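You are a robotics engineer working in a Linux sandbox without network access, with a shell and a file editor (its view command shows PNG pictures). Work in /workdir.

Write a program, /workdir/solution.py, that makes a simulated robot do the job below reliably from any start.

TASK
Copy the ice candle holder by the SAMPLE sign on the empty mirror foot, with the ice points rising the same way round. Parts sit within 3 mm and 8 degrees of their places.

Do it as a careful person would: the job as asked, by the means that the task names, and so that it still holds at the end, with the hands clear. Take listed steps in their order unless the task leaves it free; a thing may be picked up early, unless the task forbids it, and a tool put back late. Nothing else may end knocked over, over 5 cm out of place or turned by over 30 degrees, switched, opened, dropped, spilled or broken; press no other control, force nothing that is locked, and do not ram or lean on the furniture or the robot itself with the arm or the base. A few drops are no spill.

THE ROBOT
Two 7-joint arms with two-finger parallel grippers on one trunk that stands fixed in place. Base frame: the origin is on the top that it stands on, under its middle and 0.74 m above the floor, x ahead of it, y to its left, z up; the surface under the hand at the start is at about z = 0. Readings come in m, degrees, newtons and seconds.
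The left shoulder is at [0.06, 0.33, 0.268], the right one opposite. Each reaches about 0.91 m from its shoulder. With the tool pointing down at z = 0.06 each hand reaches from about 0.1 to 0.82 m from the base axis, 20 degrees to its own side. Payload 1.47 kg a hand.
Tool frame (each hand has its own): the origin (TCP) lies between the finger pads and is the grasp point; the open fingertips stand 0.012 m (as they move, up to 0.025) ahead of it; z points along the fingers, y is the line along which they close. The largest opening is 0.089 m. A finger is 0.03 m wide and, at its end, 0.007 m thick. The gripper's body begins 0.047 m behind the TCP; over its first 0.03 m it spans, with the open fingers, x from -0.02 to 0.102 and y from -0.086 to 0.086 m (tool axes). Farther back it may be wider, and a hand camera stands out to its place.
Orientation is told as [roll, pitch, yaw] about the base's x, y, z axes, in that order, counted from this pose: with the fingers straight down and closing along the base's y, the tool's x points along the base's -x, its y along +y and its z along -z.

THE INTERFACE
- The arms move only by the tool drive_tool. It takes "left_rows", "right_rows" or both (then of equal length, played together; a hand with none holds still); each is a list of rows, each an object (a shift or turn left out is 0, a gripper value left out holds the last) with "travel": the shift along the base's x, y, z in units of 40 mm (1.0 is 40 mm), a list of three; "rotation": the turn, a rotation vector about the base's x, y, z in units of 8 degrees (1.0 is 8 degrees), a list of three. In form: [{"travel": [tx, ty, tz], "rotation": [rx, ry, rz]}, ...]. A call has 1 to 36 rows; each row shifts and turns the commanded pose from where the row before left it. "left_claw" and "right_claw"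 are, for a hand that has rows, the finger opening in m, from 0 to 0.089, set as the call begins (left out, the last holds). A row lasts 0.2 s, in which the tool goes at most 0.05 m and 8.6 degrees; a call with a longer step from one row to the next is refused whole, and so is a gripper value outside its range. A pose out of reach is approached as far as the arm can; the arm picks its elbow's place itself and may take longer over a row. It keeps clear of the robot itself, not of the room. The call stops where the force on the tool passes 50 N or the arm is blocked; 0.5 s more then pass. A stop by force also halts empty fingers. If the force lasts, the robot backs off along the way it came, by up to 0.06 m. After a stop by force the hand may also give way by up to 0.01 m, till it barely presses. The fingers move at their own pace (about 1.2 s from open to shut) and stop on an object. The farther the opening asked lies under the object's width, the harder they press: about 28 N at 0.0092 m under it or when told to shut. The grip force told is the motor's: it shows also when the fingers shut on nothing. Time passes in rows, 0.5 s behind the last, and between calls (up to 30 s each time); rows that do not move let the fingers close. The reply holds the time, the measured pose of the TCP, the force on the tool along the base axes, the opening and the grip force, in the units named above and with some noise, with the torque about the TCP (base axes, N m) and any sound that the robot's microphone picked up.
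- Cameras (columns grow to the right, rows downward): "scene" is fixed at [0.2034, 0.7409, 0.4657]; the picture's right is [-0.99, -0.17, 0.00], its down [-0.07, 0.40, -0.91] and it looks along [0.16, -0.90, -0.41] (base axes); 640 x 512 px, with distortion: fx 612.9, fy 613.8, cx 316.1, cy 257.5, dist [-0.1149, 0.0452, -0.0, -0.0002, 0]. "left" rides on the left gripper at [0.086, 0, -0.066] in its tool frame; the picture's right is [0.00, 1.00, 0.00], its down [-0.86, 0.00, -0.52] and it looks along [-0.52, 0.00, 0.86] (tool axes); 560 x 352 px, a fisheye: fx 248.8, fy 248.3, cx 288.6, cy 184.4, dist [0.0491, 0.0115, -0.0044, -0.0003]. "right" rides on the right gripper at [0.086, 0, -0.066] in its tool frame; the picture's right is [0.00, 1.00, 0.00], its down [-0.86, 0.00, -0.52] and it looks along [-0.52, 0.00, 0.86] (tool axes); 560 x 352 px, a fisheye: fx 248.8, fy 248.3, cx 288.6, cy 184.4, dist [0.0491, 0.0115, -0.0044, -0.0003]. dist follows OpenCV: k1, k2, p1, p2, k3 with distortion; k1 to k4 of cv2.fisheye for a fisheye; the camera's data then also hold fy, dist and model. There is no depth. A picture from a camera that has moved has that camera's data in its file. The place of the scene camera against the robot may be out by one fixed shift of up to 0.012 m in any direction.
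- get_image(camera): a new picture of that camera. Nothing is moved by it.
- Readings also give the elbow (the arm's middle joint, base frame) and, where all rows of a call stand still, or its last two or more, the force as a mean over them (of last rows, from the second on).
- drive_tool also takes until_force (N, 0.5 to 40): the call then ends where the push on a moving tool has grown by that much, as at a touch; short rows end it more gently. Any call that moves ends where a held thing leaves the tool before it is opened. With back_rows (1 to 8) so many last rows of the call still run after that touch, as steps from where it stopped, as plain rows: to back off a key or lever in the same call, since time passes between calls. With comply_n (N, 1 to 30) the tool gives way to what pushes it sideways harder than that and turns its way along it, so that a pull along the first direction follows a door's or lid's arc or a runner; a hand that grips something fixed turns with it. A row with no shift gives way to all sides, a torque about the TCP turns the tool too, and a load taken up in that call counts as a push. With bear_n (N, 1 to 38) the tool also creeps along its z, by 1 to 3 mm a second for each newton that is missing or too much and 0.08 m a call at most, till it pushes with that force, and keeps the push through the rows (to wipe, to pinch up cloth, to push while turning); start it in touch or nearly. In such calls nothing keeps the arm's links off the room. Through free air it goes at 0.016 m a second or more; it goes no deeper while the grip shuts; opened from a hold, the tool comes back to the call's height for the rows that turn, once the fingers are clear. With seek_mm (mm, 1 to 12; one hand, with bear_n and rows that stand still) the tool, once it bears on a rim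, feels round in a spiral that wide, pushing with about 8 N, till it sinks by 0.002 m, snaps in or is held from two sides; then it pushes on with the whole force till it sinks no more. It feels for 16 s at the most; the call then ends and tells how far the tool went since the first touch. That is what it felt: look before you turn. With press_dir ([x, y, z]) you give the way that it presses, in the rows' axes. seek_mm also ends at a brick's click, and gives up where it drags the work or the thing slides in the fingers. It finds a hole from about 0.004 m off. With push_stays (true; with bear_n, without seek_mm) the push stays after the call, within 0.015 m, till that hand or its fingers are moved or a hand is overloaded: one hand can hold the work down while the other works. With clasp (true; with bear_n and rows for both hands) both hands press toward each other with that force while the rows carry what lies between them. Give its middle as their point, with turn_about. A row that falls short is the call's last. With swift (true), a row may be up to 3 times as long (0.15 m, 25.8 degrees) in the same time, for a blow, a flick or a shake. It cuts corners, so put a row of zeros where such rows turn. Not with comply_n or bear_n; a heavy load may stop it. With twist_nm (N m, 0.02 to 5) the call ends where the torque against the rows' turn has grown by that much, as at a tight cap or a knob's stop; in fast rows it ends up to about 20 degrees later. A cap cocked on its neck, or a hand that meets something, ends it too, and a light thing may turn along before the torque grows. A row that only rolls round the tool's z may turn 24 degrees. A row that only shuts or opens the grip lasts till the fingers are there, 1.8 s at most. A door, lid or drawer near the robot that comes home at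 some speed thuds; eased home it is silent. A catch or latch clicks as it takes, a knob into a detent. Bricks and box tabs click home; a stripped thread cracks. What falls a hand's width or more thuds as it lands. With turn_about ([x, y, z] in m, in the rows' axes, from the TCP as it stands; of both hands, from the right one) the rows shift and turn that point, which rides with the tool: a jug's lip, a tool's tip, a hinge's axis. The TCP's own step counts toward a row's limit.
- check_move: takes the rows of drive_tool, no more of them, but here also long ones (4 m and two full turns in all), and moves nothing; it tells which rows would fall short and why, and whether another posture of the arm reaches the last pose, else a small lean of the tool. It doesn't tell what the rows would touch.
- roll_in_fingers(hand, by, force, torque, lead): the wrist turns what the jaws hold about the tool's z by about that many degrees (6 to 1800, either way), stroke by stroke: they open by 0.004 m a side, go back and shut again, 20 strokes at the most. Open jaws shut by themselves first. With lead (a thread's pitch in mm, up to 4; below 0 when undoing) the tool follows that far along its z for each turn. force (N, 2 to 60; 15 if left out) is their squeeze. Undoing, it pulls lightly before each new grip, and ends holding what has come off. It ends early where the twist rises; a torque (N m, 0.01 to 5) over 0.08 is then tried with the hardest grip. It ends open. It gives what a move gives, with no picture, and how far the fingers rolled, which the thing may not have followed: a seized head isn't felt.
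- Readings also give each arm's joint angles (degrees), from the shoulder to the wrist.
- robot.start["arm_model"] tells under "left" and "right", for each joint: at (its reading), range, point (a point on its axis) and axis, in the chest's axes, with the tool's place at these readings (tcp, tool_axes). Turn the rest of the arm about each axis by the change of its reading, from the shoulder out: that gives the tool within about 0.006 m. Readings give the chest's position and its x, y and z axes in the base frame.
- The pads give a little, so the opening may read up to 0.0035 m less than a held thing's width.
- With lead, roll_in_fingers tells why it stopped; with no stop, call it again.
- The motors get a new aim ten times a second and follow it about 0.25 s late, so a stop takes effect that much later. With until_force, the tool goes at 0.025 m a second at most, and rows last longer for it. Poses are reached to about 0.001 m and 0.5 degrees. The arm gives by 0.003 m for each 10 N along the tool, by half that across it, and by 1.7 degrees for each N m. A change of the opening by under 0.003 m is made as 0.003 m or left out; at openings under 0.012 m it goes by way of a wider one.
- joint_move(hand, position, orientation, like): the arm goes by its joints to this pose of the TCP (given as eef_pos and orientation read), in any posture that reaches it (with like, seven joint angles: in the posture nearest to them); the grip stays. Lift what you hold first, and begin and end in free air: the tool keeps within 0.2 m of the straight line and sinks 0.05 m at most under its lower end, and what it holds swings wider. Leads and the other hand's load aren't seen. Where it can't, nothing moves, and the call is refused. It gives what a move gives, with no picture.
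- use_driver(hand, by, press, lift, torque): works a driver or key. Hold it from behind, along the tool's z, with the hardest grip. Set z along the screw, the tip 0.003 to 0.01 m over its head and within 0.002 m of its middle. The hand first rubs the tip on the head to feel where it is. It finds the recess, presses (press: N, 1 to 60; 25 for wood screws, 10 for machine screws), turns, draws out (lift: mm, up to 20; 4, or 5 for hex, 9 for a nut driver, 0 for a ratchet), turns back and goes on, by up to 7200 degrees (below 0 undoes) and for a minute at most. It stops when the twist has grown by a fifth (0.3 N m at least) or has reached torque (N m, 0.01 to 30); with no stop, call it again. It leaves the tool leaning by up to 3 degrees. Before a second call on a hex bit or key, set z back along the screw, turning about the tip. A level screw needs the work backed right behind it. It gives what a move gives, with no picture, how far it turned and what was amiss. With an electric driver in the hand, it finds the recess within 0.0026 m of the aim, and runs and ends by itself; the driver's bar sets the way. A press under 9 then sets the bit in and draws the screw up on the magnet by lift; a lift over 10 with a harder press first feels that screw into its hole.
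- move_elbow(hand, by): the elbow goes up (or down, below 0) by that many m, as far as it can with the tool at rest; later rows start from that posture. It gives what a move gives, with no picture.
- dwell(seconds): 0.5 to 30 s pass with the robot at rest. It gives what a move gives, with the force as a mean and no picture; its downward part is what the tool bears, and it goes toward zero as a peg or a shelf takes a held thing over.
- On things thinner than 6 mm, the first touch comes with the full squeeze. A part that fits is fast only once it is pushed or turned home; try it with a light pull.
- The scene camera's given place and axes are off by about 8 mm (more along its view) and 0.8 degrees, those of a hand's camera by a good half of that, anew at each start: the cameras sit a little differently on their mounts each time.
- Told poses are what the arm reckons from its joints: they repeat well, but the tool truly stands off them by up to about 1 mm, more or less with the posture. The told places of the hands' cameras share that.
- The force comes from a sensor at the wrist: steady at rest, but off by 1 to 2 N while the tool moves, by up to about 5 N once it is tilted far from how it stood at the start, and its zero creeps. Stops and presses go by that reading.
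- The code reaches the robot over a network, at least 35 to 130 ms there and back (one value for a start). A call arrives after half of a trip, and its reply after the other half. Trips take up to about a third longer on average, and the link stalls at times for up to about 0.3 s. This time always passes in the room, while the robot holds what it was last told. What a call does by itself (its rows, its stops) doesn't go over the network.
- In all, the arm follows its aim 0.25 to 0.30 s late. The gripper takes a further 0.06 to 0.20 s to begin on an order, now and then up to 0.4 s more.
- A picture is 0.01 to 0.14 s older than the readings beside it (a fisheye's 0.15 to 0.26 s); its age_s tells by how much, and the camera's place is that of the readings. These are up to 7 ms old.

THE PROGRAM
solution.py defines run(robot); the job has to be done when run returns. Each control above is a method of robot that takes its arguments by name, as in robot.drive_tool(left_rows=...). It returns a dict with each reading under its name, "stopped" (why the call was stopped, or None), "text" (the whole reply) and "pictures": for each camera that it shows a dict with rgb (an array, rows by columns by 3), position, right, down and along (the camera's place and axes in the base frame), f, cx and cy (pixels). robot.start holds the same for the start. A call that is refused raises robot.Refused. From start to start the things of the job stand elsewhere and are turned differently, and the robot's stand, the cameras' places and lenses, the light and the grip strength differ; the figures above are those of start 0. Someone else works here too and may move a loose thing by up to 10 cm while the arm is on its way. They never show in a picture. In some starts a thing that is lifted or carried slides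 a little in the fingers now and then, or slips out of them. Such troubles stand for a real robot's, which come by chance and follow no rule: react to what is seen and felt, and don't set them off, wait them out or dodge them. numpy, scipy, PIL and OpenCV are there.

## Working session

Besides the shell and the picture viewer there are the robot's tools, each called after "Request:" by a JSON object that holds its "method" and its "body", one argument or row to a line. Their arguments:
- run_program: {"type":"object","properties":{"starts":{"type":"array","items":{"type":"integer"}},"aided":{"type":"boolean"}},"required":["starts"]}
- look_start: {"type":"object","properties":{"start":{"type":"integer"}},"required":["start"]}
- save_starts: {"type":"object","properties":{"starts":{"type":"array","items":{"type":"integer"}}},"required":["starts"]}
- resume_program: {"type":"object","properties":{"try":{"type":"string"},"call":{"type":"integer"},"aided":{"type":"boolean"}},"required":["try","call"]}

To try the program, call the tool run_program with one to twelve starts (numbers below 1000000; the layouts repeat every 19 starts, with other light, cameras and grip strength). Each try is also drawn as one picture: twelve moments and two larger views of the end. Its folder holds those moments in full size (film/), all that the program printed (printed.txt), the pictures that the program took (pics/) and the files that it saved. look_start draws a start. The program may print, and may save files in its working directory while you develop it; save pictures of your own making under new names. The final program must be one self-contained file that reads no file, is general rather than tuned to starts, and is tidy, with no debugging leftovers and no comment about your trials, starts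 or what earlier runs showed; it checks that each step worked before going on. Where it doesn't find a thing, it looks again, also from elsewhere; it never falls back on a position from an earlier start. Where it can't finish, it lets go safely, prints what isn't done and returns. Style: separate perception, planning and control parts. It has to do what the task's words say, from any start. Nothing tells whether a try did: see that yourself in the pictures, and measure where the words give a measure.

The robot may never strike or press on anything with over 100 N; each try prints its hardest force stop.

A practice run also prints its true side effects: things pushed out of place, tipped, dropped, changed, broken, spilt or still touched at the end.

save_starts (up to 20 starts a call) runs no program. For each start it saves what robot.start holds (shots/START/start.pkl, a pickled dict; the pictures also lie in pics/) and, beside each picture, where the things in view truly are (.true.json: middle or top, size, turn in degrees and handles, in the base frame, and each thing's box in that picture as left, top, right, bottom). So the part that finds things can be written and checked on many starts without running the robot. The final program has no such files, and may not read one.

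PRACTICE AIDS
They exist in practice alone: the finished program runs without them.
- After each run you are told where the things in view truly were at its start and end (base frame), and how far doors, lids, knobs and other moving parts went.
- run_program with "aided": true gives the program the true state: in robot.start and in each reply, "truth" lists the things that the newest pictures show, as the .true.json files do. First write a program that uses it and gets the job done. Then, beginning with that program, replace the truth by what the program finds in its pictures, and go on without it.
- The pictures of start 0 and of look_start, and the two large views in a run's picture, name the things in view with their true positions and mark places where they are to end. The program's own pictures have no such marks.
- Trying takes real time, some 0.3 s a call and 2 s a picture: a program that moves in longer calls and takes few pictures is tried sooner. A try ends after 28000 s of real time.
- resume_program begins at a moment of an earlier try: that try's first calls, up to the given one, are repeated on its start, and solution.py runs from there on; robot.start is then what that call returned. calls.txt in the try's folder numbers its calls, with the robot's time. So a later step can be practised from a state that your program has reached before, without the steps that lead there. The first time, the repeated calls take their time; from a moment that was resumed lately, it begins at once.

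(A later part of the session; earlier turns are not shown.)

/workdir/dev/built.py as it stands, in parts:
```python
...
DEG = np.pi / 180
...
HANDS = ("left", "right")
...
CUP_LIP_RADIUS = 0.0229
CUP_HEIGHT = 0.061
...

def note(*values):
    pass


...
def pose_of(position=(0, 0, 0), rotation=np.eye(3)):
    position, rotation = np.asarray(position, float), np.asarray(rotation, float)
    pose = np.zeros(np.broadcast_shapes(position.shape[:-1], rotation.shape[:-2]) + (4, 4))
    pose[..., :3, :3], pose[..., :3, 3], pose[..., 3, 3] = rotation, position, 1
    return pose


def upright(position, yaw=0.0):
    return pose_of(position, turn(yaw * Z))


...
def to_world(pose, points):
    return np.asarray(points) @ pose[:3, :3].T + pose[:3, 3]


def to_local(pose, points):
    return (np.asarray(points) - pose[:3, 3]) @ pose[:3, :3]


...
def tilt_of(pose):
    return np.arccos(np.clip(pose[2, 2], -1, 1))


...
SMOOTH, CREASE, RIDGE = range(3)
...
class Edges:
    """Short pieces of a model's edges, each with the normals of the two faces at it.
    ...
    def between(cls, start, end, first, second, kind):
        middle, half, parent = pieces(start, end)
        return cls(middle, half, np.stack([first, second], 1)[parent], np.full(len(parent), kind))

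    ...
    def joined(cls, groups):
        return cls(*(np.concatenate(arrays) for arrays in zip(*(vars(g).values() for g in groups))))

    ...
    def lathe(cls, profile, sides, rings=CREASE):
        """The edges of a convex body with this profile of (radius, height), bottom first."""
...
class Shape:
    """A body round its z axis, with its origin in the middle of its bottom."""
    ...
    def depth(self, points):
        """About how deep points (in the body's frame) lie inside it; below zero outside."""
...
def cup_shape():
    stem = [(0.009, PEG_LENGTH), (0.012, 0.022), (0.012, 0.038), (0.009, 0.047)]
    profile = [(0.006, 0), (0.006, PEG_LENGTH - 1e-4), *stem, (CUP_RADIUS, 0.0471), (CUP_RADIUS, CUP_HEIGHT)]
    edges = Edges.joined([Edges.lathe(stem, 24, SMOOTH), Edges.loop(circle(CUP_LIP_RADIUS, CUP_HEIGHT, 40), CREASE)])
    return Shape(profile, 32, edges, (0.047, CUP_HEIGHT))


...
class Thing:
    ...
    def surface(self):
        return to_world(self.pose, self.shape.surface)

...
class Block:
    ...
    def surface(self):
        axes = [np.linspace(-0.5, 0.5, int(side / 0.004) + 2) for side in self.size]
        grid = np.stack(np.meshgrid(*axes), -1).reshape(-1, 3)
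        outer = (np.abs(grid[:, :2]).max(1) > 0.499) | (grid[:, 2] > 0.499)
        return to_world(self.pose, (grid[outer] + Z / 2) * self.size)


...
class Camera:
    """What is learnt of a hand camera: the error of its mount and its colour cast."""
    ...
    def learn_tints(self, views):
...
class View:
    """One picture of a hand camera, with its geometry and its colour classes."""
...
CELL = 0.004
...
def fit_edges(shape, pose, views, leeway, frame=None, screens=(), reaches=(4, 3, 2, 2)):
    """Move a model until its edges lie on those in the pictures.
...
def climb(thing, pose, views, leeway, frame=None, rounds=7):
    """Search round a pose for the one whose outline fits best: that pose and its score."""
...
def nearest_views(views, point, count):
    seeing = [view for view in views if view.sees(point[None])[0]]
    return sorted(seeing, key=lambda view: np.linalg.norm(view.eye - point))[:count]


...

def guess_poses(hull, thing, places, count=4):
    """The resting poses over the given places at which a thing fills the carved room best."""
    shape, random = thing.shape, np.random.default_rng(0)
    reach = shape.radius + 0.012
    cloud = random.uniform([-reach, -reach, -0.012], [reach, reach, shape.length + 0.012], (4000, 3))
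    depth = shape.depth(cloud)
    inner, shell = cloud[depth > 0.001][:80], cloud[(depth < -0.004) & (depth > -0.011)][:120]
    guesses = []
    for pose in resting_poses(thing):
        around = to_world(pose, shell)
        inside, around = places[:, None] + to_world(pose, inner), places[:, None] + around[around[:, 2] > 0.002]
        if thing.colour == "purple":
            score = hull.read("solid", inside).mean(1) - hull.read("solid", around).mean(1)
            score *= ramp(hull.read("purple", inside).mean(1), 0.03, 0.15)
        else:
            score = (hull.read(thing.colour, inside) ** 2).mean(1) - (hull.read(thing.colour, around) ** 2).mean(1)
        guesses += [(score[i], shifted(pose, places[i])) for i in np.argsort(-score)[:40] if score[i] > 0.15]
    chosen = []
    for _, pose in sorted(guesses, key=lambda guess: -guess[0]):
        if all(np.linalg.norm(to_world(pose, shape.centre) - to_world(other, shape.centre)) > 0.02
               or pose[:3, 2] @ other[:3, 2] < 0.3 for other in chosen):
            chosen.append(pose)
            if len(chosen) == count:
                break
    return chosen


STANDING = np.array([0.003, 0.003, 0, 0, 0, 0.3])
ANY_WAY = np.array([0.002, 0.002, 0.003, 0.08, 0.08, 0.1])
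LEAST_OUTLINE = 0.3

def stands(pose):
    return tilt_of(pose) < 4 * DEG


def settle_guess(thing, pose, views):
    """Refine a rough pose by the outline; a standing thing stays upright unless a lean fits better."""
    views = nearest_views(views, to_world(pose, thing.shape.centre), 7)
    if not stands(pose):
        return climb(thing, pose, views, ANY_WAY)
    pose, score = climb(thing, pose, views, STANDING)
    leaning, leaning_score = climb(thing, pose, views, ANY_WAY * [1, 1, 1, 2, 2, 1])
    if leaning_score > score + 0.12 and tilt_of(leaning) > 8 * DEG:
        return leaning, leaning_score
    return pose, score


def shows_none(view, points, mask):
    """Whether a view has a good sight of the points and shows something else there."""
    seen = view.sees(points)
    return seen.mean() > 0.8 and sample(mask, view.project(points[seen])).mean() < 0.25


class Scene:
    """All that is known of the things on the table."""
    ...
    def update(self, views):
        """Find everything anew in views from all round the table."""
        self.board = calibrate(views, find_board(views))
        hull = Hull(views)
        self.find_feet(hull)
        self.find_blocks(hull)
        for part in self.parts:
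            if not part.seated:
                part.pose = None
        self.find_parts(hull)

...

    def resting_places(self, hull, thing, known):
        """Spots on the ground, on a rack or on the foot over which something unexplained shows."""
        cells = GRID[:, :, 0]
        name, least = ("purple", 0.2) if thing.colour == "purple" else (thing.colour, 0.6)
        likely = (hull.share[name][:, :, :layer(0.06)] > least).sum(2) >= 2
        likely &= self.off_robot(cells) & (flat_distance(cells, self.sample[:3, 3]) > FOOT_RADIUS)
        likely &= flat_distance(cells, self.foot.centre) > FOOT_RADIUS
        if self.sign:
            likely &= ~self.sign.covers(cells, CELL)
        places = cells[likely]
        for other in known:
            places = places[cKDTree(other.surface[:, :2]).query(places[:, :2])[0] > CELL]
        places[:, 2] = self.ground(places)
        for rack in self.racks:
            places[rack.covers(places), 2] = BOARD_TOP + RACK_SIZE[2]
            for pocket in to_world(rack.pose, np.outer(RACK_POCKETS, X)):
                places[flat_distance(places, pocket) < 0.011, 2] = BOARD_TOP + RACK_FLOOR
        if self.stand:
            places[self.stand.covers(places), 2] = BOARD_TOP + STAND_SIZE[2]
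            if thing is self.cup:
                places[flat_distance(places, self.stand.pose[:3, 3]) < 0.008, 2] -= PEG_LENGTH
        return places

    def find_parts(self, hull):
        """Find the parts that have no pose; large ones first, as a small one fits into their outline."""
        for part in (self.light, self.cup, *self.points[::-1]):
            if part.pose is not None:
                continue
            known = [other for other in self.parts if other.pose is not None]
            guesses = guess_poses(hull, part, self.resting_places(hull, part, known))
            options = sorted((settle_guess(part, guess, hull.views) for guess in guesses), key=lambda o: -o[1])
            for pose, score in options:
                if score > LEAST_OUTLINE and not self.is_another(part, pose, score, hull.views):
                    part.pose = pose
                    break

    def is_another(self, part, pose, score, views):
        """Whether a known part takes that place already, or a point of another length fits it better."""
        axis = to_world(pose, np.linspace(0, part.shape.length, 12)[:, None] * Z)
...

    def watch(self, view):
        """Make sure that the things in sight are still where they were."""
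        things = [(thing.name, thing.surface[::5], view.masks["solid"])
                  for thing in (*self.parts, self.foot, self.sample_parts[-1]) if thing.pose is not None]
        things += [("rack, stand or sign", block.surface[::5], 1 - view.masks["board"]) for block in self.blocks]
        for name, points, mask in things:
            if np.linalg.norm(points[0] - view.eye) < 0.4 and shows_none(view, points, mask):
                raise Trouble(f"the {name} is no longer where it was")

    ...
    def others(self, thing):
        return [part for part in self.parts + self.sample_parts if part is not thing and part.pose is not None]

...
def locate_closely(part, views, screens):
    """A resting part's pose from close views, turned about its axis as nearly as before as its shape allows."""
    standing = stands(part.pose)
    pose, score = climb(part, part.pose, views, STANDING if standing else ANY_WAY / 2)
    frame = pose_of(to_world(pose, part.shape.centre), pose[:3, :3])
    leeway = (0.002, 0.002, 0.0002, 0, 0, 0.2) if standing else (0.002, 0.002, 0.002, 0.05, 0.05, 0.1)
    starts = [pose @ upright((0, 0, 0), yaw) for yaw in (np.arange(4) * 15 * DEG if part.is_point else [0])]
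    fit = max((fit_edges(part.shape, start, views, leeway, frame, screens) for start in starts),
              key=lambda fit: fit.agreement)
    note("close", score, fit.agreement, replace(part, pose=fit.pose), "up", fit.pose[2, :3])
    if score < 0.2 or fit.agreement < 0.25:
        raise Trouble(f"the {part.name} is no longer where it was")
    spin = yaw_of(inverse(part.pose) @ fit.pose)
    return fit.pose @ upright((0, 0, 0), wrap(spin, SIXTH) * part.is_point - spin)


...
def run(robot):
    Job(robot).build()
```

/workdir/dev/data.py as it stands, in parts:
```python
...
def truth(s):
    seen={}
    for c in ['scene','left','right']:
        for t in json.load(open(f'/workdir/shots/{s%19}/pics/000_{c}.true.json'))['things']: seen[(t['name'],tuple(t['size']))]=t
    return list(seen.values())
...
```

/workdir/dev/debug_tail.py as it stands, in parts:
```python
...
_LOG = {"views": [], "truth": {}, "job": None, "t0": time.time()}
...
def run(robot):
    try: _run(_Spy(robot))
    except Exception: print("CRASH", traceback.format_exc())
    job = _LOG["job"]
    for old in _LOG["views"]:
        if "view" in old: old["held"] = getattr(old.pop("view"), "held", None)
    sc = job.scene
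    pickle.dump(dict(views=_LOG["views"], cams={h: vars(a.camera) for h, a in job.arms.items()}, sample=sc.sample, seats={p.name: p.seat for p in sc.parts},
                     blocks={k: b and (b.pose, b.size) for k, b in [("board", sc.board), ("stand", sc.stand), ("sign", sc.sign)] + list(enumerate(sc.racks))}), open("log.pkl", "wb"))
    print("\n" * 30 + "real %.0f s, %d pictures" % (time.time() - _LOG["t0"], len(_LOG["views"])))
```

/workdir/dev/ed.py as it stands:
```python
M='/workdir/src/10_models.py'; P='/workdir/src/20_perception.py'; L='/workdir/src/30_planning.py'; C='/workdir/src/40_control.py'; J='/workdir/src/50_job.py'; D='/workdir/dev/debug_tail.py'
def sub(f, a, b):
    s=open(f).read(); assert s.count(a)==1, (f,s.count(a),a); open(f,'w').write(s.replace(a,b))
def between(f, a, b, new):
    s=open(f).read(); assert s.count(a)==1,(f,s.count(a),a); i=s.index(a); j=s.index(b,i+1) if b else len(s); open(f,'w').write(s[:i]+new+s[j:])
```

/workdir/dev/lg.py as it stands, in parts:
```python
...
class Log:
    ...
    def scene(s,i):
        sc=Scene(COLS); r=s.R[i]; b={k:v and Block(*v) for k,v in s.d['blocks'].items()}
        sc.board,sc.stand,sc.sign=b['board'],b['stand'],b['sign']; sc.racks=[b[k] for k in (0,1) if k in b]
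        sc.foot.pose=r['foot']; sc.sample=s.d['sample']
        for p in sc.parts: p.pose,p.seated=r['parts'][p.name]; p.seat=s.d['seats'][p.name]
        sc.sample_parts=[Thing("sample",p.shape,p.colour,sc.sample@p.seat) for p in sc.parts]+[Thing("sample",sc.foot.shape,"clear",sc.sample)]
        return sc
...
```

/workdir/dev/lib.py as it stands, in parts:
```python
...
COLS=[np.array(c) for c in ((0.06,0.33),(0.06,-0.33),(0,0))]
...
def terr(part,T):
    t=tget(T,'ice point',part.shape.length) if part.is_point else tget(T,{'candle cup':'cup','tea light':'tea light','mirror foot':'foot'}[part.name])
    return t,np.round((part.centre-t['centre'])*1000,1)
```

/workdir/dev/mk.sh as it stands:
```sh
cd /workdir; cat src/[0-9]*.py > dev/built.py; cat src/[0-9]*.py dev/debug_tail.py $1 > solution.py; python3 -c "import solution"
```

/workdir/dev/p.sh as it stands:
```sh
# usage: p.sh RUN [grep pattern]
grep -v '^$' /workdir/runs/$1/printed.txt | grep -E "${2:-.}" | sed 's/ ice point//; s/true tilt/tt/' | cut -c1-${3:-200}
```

```bash
cd /workdir/dev; python3 - <<'EOF'
from ed import *
between(M,'    edges = Edges.joined([Edges.lathe(stem','    return Shape(profile, 32, edges, (0.047','''    lip = [(CUP_LIP_RADIUS, CUP_HEIGHT - 0.0005), (CUP_LIP_RADIUS, CUP_HEIGHT)]
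    edges = Edges.joined([Edges.lathe(stem, 24, SMOOTH), Edges.lathe(lip, 40, SMOOTH)])
''')
sub(D,'''print("\\n" * 30 + "real %.0f s, %d pictures" % (time.time() - _LOG["t0"], len(_LOG["views"])))''','''_print(" " * 3200 + "real %.0f s, %d pictures" % (time.time() - _LOG["t0"], len(_LOG["views"])), " | ".join(_LOG["said"])[-700:])''')
sub(D,'def note(*values):\n    print(','''_print = print
_LOG["said"] = []
def print(*values, **k):
    _LOG["said"].append(" ".join(map(str, values))); _print(*values, **k)
def note(*values):
    _print(''')
EOF
sh mk.sh
cat > sv.py <<'EOF'
# survey regression: sv.py [runs...]
from lg import *
import built, os
from multiprocessing import Pool
def surveys(run):
    ends=[int(l.split()[1][1:]) for l in open(f'/workdir/runs/{run}/printed.txt') if ' survey foot' in l]
    return [(run,e) for e in ends]
def load(run,e):
    if run.startswith('sv'):
        views,_=pickle.load(open(f'/tmp/{run}.pkl','rb')); return views,Scene(COLS),truth(int(run[2:]))
    L=Log(run); views=[]; cams={h:Camera() for h in HANDS}
    for i in range(e-13,e+1):
        r=L.R[i]; views.append(View(r['pic'],cams[r['pic']['cam']],r['tool'],r['opening']))
    for c in cams.values(): c.learn_tints([v for v in views if v.camera is c])
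    return views,(Scene(COLS) if e==13 else L.scene(e)),(L.R[e]['truth'] or (truth(int(run.split('start')[1])) if e==13 else None))
def one(job):
    out=[]; built.note=lambda *a: out.append(a)
    views,sc,T=load(*job); t=time.time(); s=f'{job} '
    try: sc.update(views)
    except Trouble as e: return s+'TROUBLE '+str(e)
    worst=0
    for p in sc.parts+[sc.foot]:
        if p.pose is None: s+=f'\n   MISSING {p.name}'; continue
        try: tr,e=terr(p,T)
        except Exception: continue
        if np.abs(e).max()>3 or abs(tilt_of(p.pose)/DEG-tr['tilt'])>6: s+=f'\n   BAD {p.name} {e} tilt {tilt_of(p.pose)/DEG:.0f} true {tr["tilt"]}'
        worst=max(worst,np.abs(e).max())
    opts=[]
    for a in out:
        if a[0]=='option':
            try: tr,e=terr(a[1],T); opts.append((a[1].name[:9],np.abs(e).max()<5 and abs(tilt_of(a[1].pose)/DEG-tr['tilt'])<15,a[2],a[3],tr['tilt'],job))
            except Exception: pass
    pickle.dump(opts,open(f'/tmp/opt_{job[0]}_{job[1]}.pkl','wb'))
    return s+f' worst {worst:.1f} blocks {len(sc.blocks)} {time.time()-t:.0f}s'
if __name__=='__main__':
    jobs=[]
    for a in sys.argv[1:]:
        a,*k=a.split(':'); js=[(a,0)] if a.startswith('sv') else surveys(a)
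        jobs+=[js[int(i)] for i in k] if k else js
    with Pool(2) as p:
        for r in p.imap(one,jobs): print(r,flush=True)
EOF
python3 - <<'EOF'
from ed import *
between(P,'    def find_parts(','    def watch(','''    def find_parts(self, hull):
        """Find the loose parts. Each gets the best of its sightings that no better one has claimed."""
        sightings = []
        for part in self.parts:
            if not part.seated:
                part.pose = None
                guesses = guess_poses(hull, part, self.resting_places(hull, part))
                sightings += [(*settle_guess(part, guess, hull.views), part) for guess in guesses]
        for pose, merit, part in sorted(sightings, key=lambda sighting: -sighting[1]):
            axis = to_world(pose, np.linspace(0, part.shape.length, 20)[:, None] * Z)
            claimed = any(other.shape.depth(to_local(other.pose, axis)).max() > 0 for other in self.others(part))
            if part.pose is None and merit > LEAST_MERIT and not claimed:
                part.pose = pose

''')
sub(P,'''        for part in self.parts:
            if not part.seated:
                part.pose = None
        self.find_parts(hull)''','''        self.find_parts(hull)''')
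sub(P,'def resting_places(self, hull, thing, known):','def resting_places(self, hull, thing):')
sub(P,'''        for other in known:
            places = places[cKDTree(other.surface[:, :2]).query(places[:, :2])[0] > CELL]
''','')
sub(P,'LEAST_OUTLINE = 0.3','LEAST_MERIT = 0.6')
between(P,'def settle_guess(','def shows_none','''def fit_resting(thing, pose, views, screens=()):
    """Fit a resting part by its edges; one that stands keeps its height and stays upright."""
    frame = pose_of(to_world(pose, thing.shape.centre), pose[:3, :3])
    leeway = (0.002, 0.002, 0.0002, 0, 0, 0.2) if stands(pose) else (0.002, 0.002, 0.002, 0.05, 0.05, 0.1)
    return fit_edges(thing.shape, pose, views, leeway, frame, screens)


def settle_guess(thing, guess, views):
    """Refine a rough pose and tell its merit; a standing thing stays upright unless a lean fits better."""
    views = nearest_views(views, to_world(guess, thing.shape.centre), 7)
    pose, score = climb(thing, guess, views, STANDING if stands(guess) else ANY_WAY)
    if stands(guess):
        leaning, leaning_score = climb(thing, pose, views, ANY_WAY * [1, 1, 1, 2, 2, 1])
        if leaning_score > score + 0.12 and tilt_of(leaning) > 8 * DEG:
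            pose, score = leaning, leaning_score
    fit = fit_resting(thing, pose, views)
    note("option", replace(thing, pose=fit.pose), score, fit.agreement)
    return fit.pose, score + fit.agreement


''')
between(P,'    standing = stands(part.pose)','    note("close"','''    pose, score = climb(part, part.pose, views, STANDING if stands(part.pose) else ANY_WAY / 2)
    starts = [pose @ upright((0, 0, 0), yaw) for yaw in (np.arange(4) * 15 * DEG if part.is_point else [0])]
    fit = max((fit_resting(part, start, views, screens) for start in starts), key=lambda fit: fit.agreement)
''')
sub(P,'places, count=4):','places, count=7):')
sub(D,'def note(*values):\n','def note(*values):\n    if values[0] == "option": return\n')
EOF
sh mk.sh; export OMP_NUM_THREADS=1 OPENBLAS_NUM_THREADS=1; timeout 560 python3 sv.py sv0 sv1 sv8 sv9 008_start2:0:1:2 008_start3:0:5 008_start4:0:6:7 008_start5:0:7 008_start6:0:4 008_start7:0:7 007_start0:1
cat > so.py <<'EOF'
import glob,pickle,numpy as np
O=sum((pickle.load(open(f,'rb')) for f in glob.glob('/tmp/opt_*.pkl')),[])
for n in sorted({o[0] for o in O}):
    best={}
    for o in O:
        if o[0]==n and o[1] and o[2]+o[3]>sum(best.get(o[5],(0,))): best[o[5]]=o[2:4]
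    g=np.array(list(best.values())); b=np.array([o[2:4] for o in O if o[0]==n and not o[1]]).reshape(-1,2)
    print(n,'true',len(g),'outline %.2f-%.2f'%(g[:,0].min(),g[:,0].max()),'agree %.2f-%.2f'%(g[:,1].min(),g[:,1].max()),'sum %.2f'%g.sum(1).min(),'| false',len(b),np.round(b[np.argsort(-b.sum(1))[:3]],2).tolist())
EOF
python3 so.py
```

```text
('sv0', 0)  worst 1.3 blocks 4 16s
('sv1', 0)  worst 1.2 blocks 4 16s
('sv8', 0)  worst 0.9 blocks 4 19s
('sv9', 0)  worst 1.6 blocks 4 15s
('008_start2', 13)  worst 1.1 blocks 4 17s
('008_start2', 27)  worst 1.2 blocks 4 18s
('008_start2', 41)  worst 0.8 blocks 4 18s
('008_start3', 13)  worst 1.7 blocks 4 17s
('008_start3', 107)  worst 1.6 blocks 4 11s
('008_start4', 13)  worst 0.9 blocks 4 16s
('008_start4', 107)  worst 0.9 blocks 4 14s
('008_start4', 136)  worst 1.9 blocks 4 13s
('008_start5', 13)  worst 1.2 blocks 4 17s
('008_start5', 136)  worst 1.1 blocks 4 11s
('008_start6', 13)  worst 1.7 blocks 4 16s
('008_start6', 90)  worst 1.5 blocks 4 10s
('008_start7', 13)  worst 1.0 blocks 4 13s
('008_start7', 142)  worst 0.7 blocks 4 10s
('007_start0', 57)  worst 1.0 blocks 4 8s
102 mm te true 19 outline 0.71-0.92 agree 0.39-0.58 sum 1.14 | false 97 [[0.75, 0.48], [0.65, 0.44], [0.63, 0.41]]
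42 mm cle true 12 outline 0.80-0.94 agree 0.36-0.62 sum 1.25 | false 71 [[0.72, 0.5], [0.71, 0.49], [0.67, 0.5]]
54 mm tea true 12 outline 0.94-1.00 agree 0.43-0.58 sum 1.37 | false 65 [[0.92, 0.47], [0.88, 0.48], [0.86, 0.49]]
66 mm cle true 16 outline 0.62-0.89 agree 0.36-0.64 sum 1.11 | false 95 [[0.64, 0.51], [0.72, 0.41], [0.54, 0.4]]
78 mm tea true 13 outline 0.82-1.00 agree 0.45-0.61 sum 1.34 | false 76 [[0.89, 0.53], [0.56, 0.55], [0.62, 0.45]]
90 mm cle true 19 outline 0.64-0.87 agree 0.33-0.61 sum 1.00 | false 114 [[0.56, 0.42], [0.47, 0.44], [0.53, 0.36]]
candle cu true 19 outline 0.44-0.65 agree 0.64-0.91 sum 1.10 | false 114 [[0.41, 0.35], [0.37, 0.38], [0.39, 0.35]]
tea light true 19 outline 0.70-0.85 agree 0.59-0.73 sum 1.33 | false 114 [[0.74, 0.41], [0.65, 0.48], [0.66, 0.46]]
```

```bash
cd /workdir/dev; sed -i "s/,a\[2\],a\[3\],tr\['tilt'\],job))/,a[2],a[3],tr['tilt'],job,a[1].pose))/" sv.py; python3 - <<'EOF'
import glob,pickle,numpy as np
O=sum((pickle.load(open(f,'rb')) for f in glob.glob('/tmp/opt_*.pkl')),[])
for o in sorted([o for o in O if not o[1]],key=lambda o:-o[2]-o[3])[:12]: print(o[0],np.round(o[2:4],2),o[5])
EOF
cd ..; for s in 3 4 5 6 7; do echo == $s; sh dev/p.sh 008_start$s "down|limit|blocked|again|grip.* 0.0(45|38)|left the|leaves|SOUND" 130 | awk '/down/{printf "%s ", $0; next}{print "\n" $0}' | sed 's/  */ /g; s/ down//g'; echo; grep Setback runs/008_start$s/printed.txt | sort | uniq -c; done
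```

```text
78 mm tea [0.89 0.53] ('sv0', 0)
54 mm tea [0.92 0.47] ('008_start2', 41)
54 mm tea [0.88 0.48] ('sv1', 0)
54 mm tea [0.86 0.49] ('008_start2', 27)
54 mm tea [0.84 0.46] ('008_start2', 13)
54 mm tea [0.79 0.5 ] ('sv0', 0)
54 mm tea [0.72 0.54] ('sv0', 0)
102 mm te [0.75 0.48] ('sv0', 0)
42 mm cle [0.72 0.5 ] ('008_start2', 41)
54 mm tea [0.77 0.44] ('sv1', 0)
54 mm tea [0.8 0.4] ('sv9', 0)
42 mm cle [0.71 0.49] ('008_start5', 13)
== 3
 94 v17 [0.51 -0.50 2.2] 126 v22 [0.01 0.26 1.6] 160 v27 [0.07 -0.23 9.4] 165 v27 [0.67 0.67 10.1] 170 v27 [-0.13 -0.23 9.7] 176 v28 [0.27 -0.27 9.2] 180 v28 [0.97 0.33 9.3] 187 v28 [0.27 0.33 1.8] 223 v33 [-0.13 0.23 0.96] 637 v126 [0.29 -0.24 2.2] 666 v131 [-0.43 -0.54 1.8] 
      4 Setback: the candle cup is no longer where it was.
      2 Setback: the candle cup is not in sight.
== 4
 93 v17 [-0.20 -0.23 0.92] 124 v22 [-0.05 0.37 8.6] 127 v22 [0.05 0.17 0.87] 538 v111 [0.26 0.02 -0.05] 575 v116 [-0.23 0.43 1.2] 
 603 v121 moved again [1.3 1.6 2.9] [36.6 -6.4 -17.5 147.1 -9.3 44.8 -33.6]

 608 v121 moved again [0.30 0.10 -0.86] [35.7 -18.7 -14.7 136.4 -9.6 67.7 -33.6]
 619 v121 [0.41 -0.27 0.78] 707 v140 [-0.13 -0.61 1.5] 
      1 Setback: neither hand can take the 66 mm clear ice point.
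      1 Setback: neither hand can take the candle cup.
      5 Setback: the 66 mm clear ice point is not in sight.
      1 Setback: the arm was stopped with the 90 mm clear ice point.
== 5
 100 v17 [-0.26 0.40 0.80] 135 v22 [-0.30 -0.13 1.2] 167 v27 [-0.10 -0.09 8.4] 169 v27 [-0.20 -0.09 8.4] 174 v27 [0.30 -0.49 8.8] 179 v27 [-0.30 0.91 7.5] 182 v27 [-0.30 0.61 0.09] 624 v120 [-0.03 0.16 8.7] 629 v120 [-0.03 -0.74 8.8] 636 v120 [-0.03 0.46 0.82] 
      1 Setback: neither hand can take the 66 mm clear ice point.
      6 Setback: the 66 mm clear ice point is no longer where it was.
      1 Setback: the 66 mm clear ice point is not in sight.
== 6
 91 v17 [-0.27 -0.28 8.4] 94 v17 [-0.27 -0.18 0.89] 127 v22 [-0.37 -0.27 0.90] 161 v27 [-0.18 0.57 1.8] 193 v32 [-0.72 0.09 0.63] 627 v122 [0.16 -0.24 1.5] 658 v127 [0.58 -0.25 1.8] 
      5 Setback: neither hand can take the candle cup.
      1 Setback: the candle cup is no longer where it was.
== 7
 89 v17 [0.14 -0.01 7.7] 92 v17 [-0.56 0.19 0.17] 128 v22 [-0.51 -0.01 0.95] 547 v112 [0.48 0.52 8.2] 549 v112 [0.48 0.02 8.5] 554 v112 [0.08 -0.48 9.0] 561 v112 [0.68 0.62 0.38] 594 v117 [0.59 0.60 2.5] 625 v122 [0.36 0.51 1.5] 652 v127 [0.03 -0.16 1.4] 
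      1 Setback: neither hand can take the 66 mm clear ice point.
      2 Setback: neither hand can take the candle cup.
      1 Setback: the 66 mm clear ice point is no longer where it was.
      4 Setback: the 66 mm clear ice point is not in sight.
```

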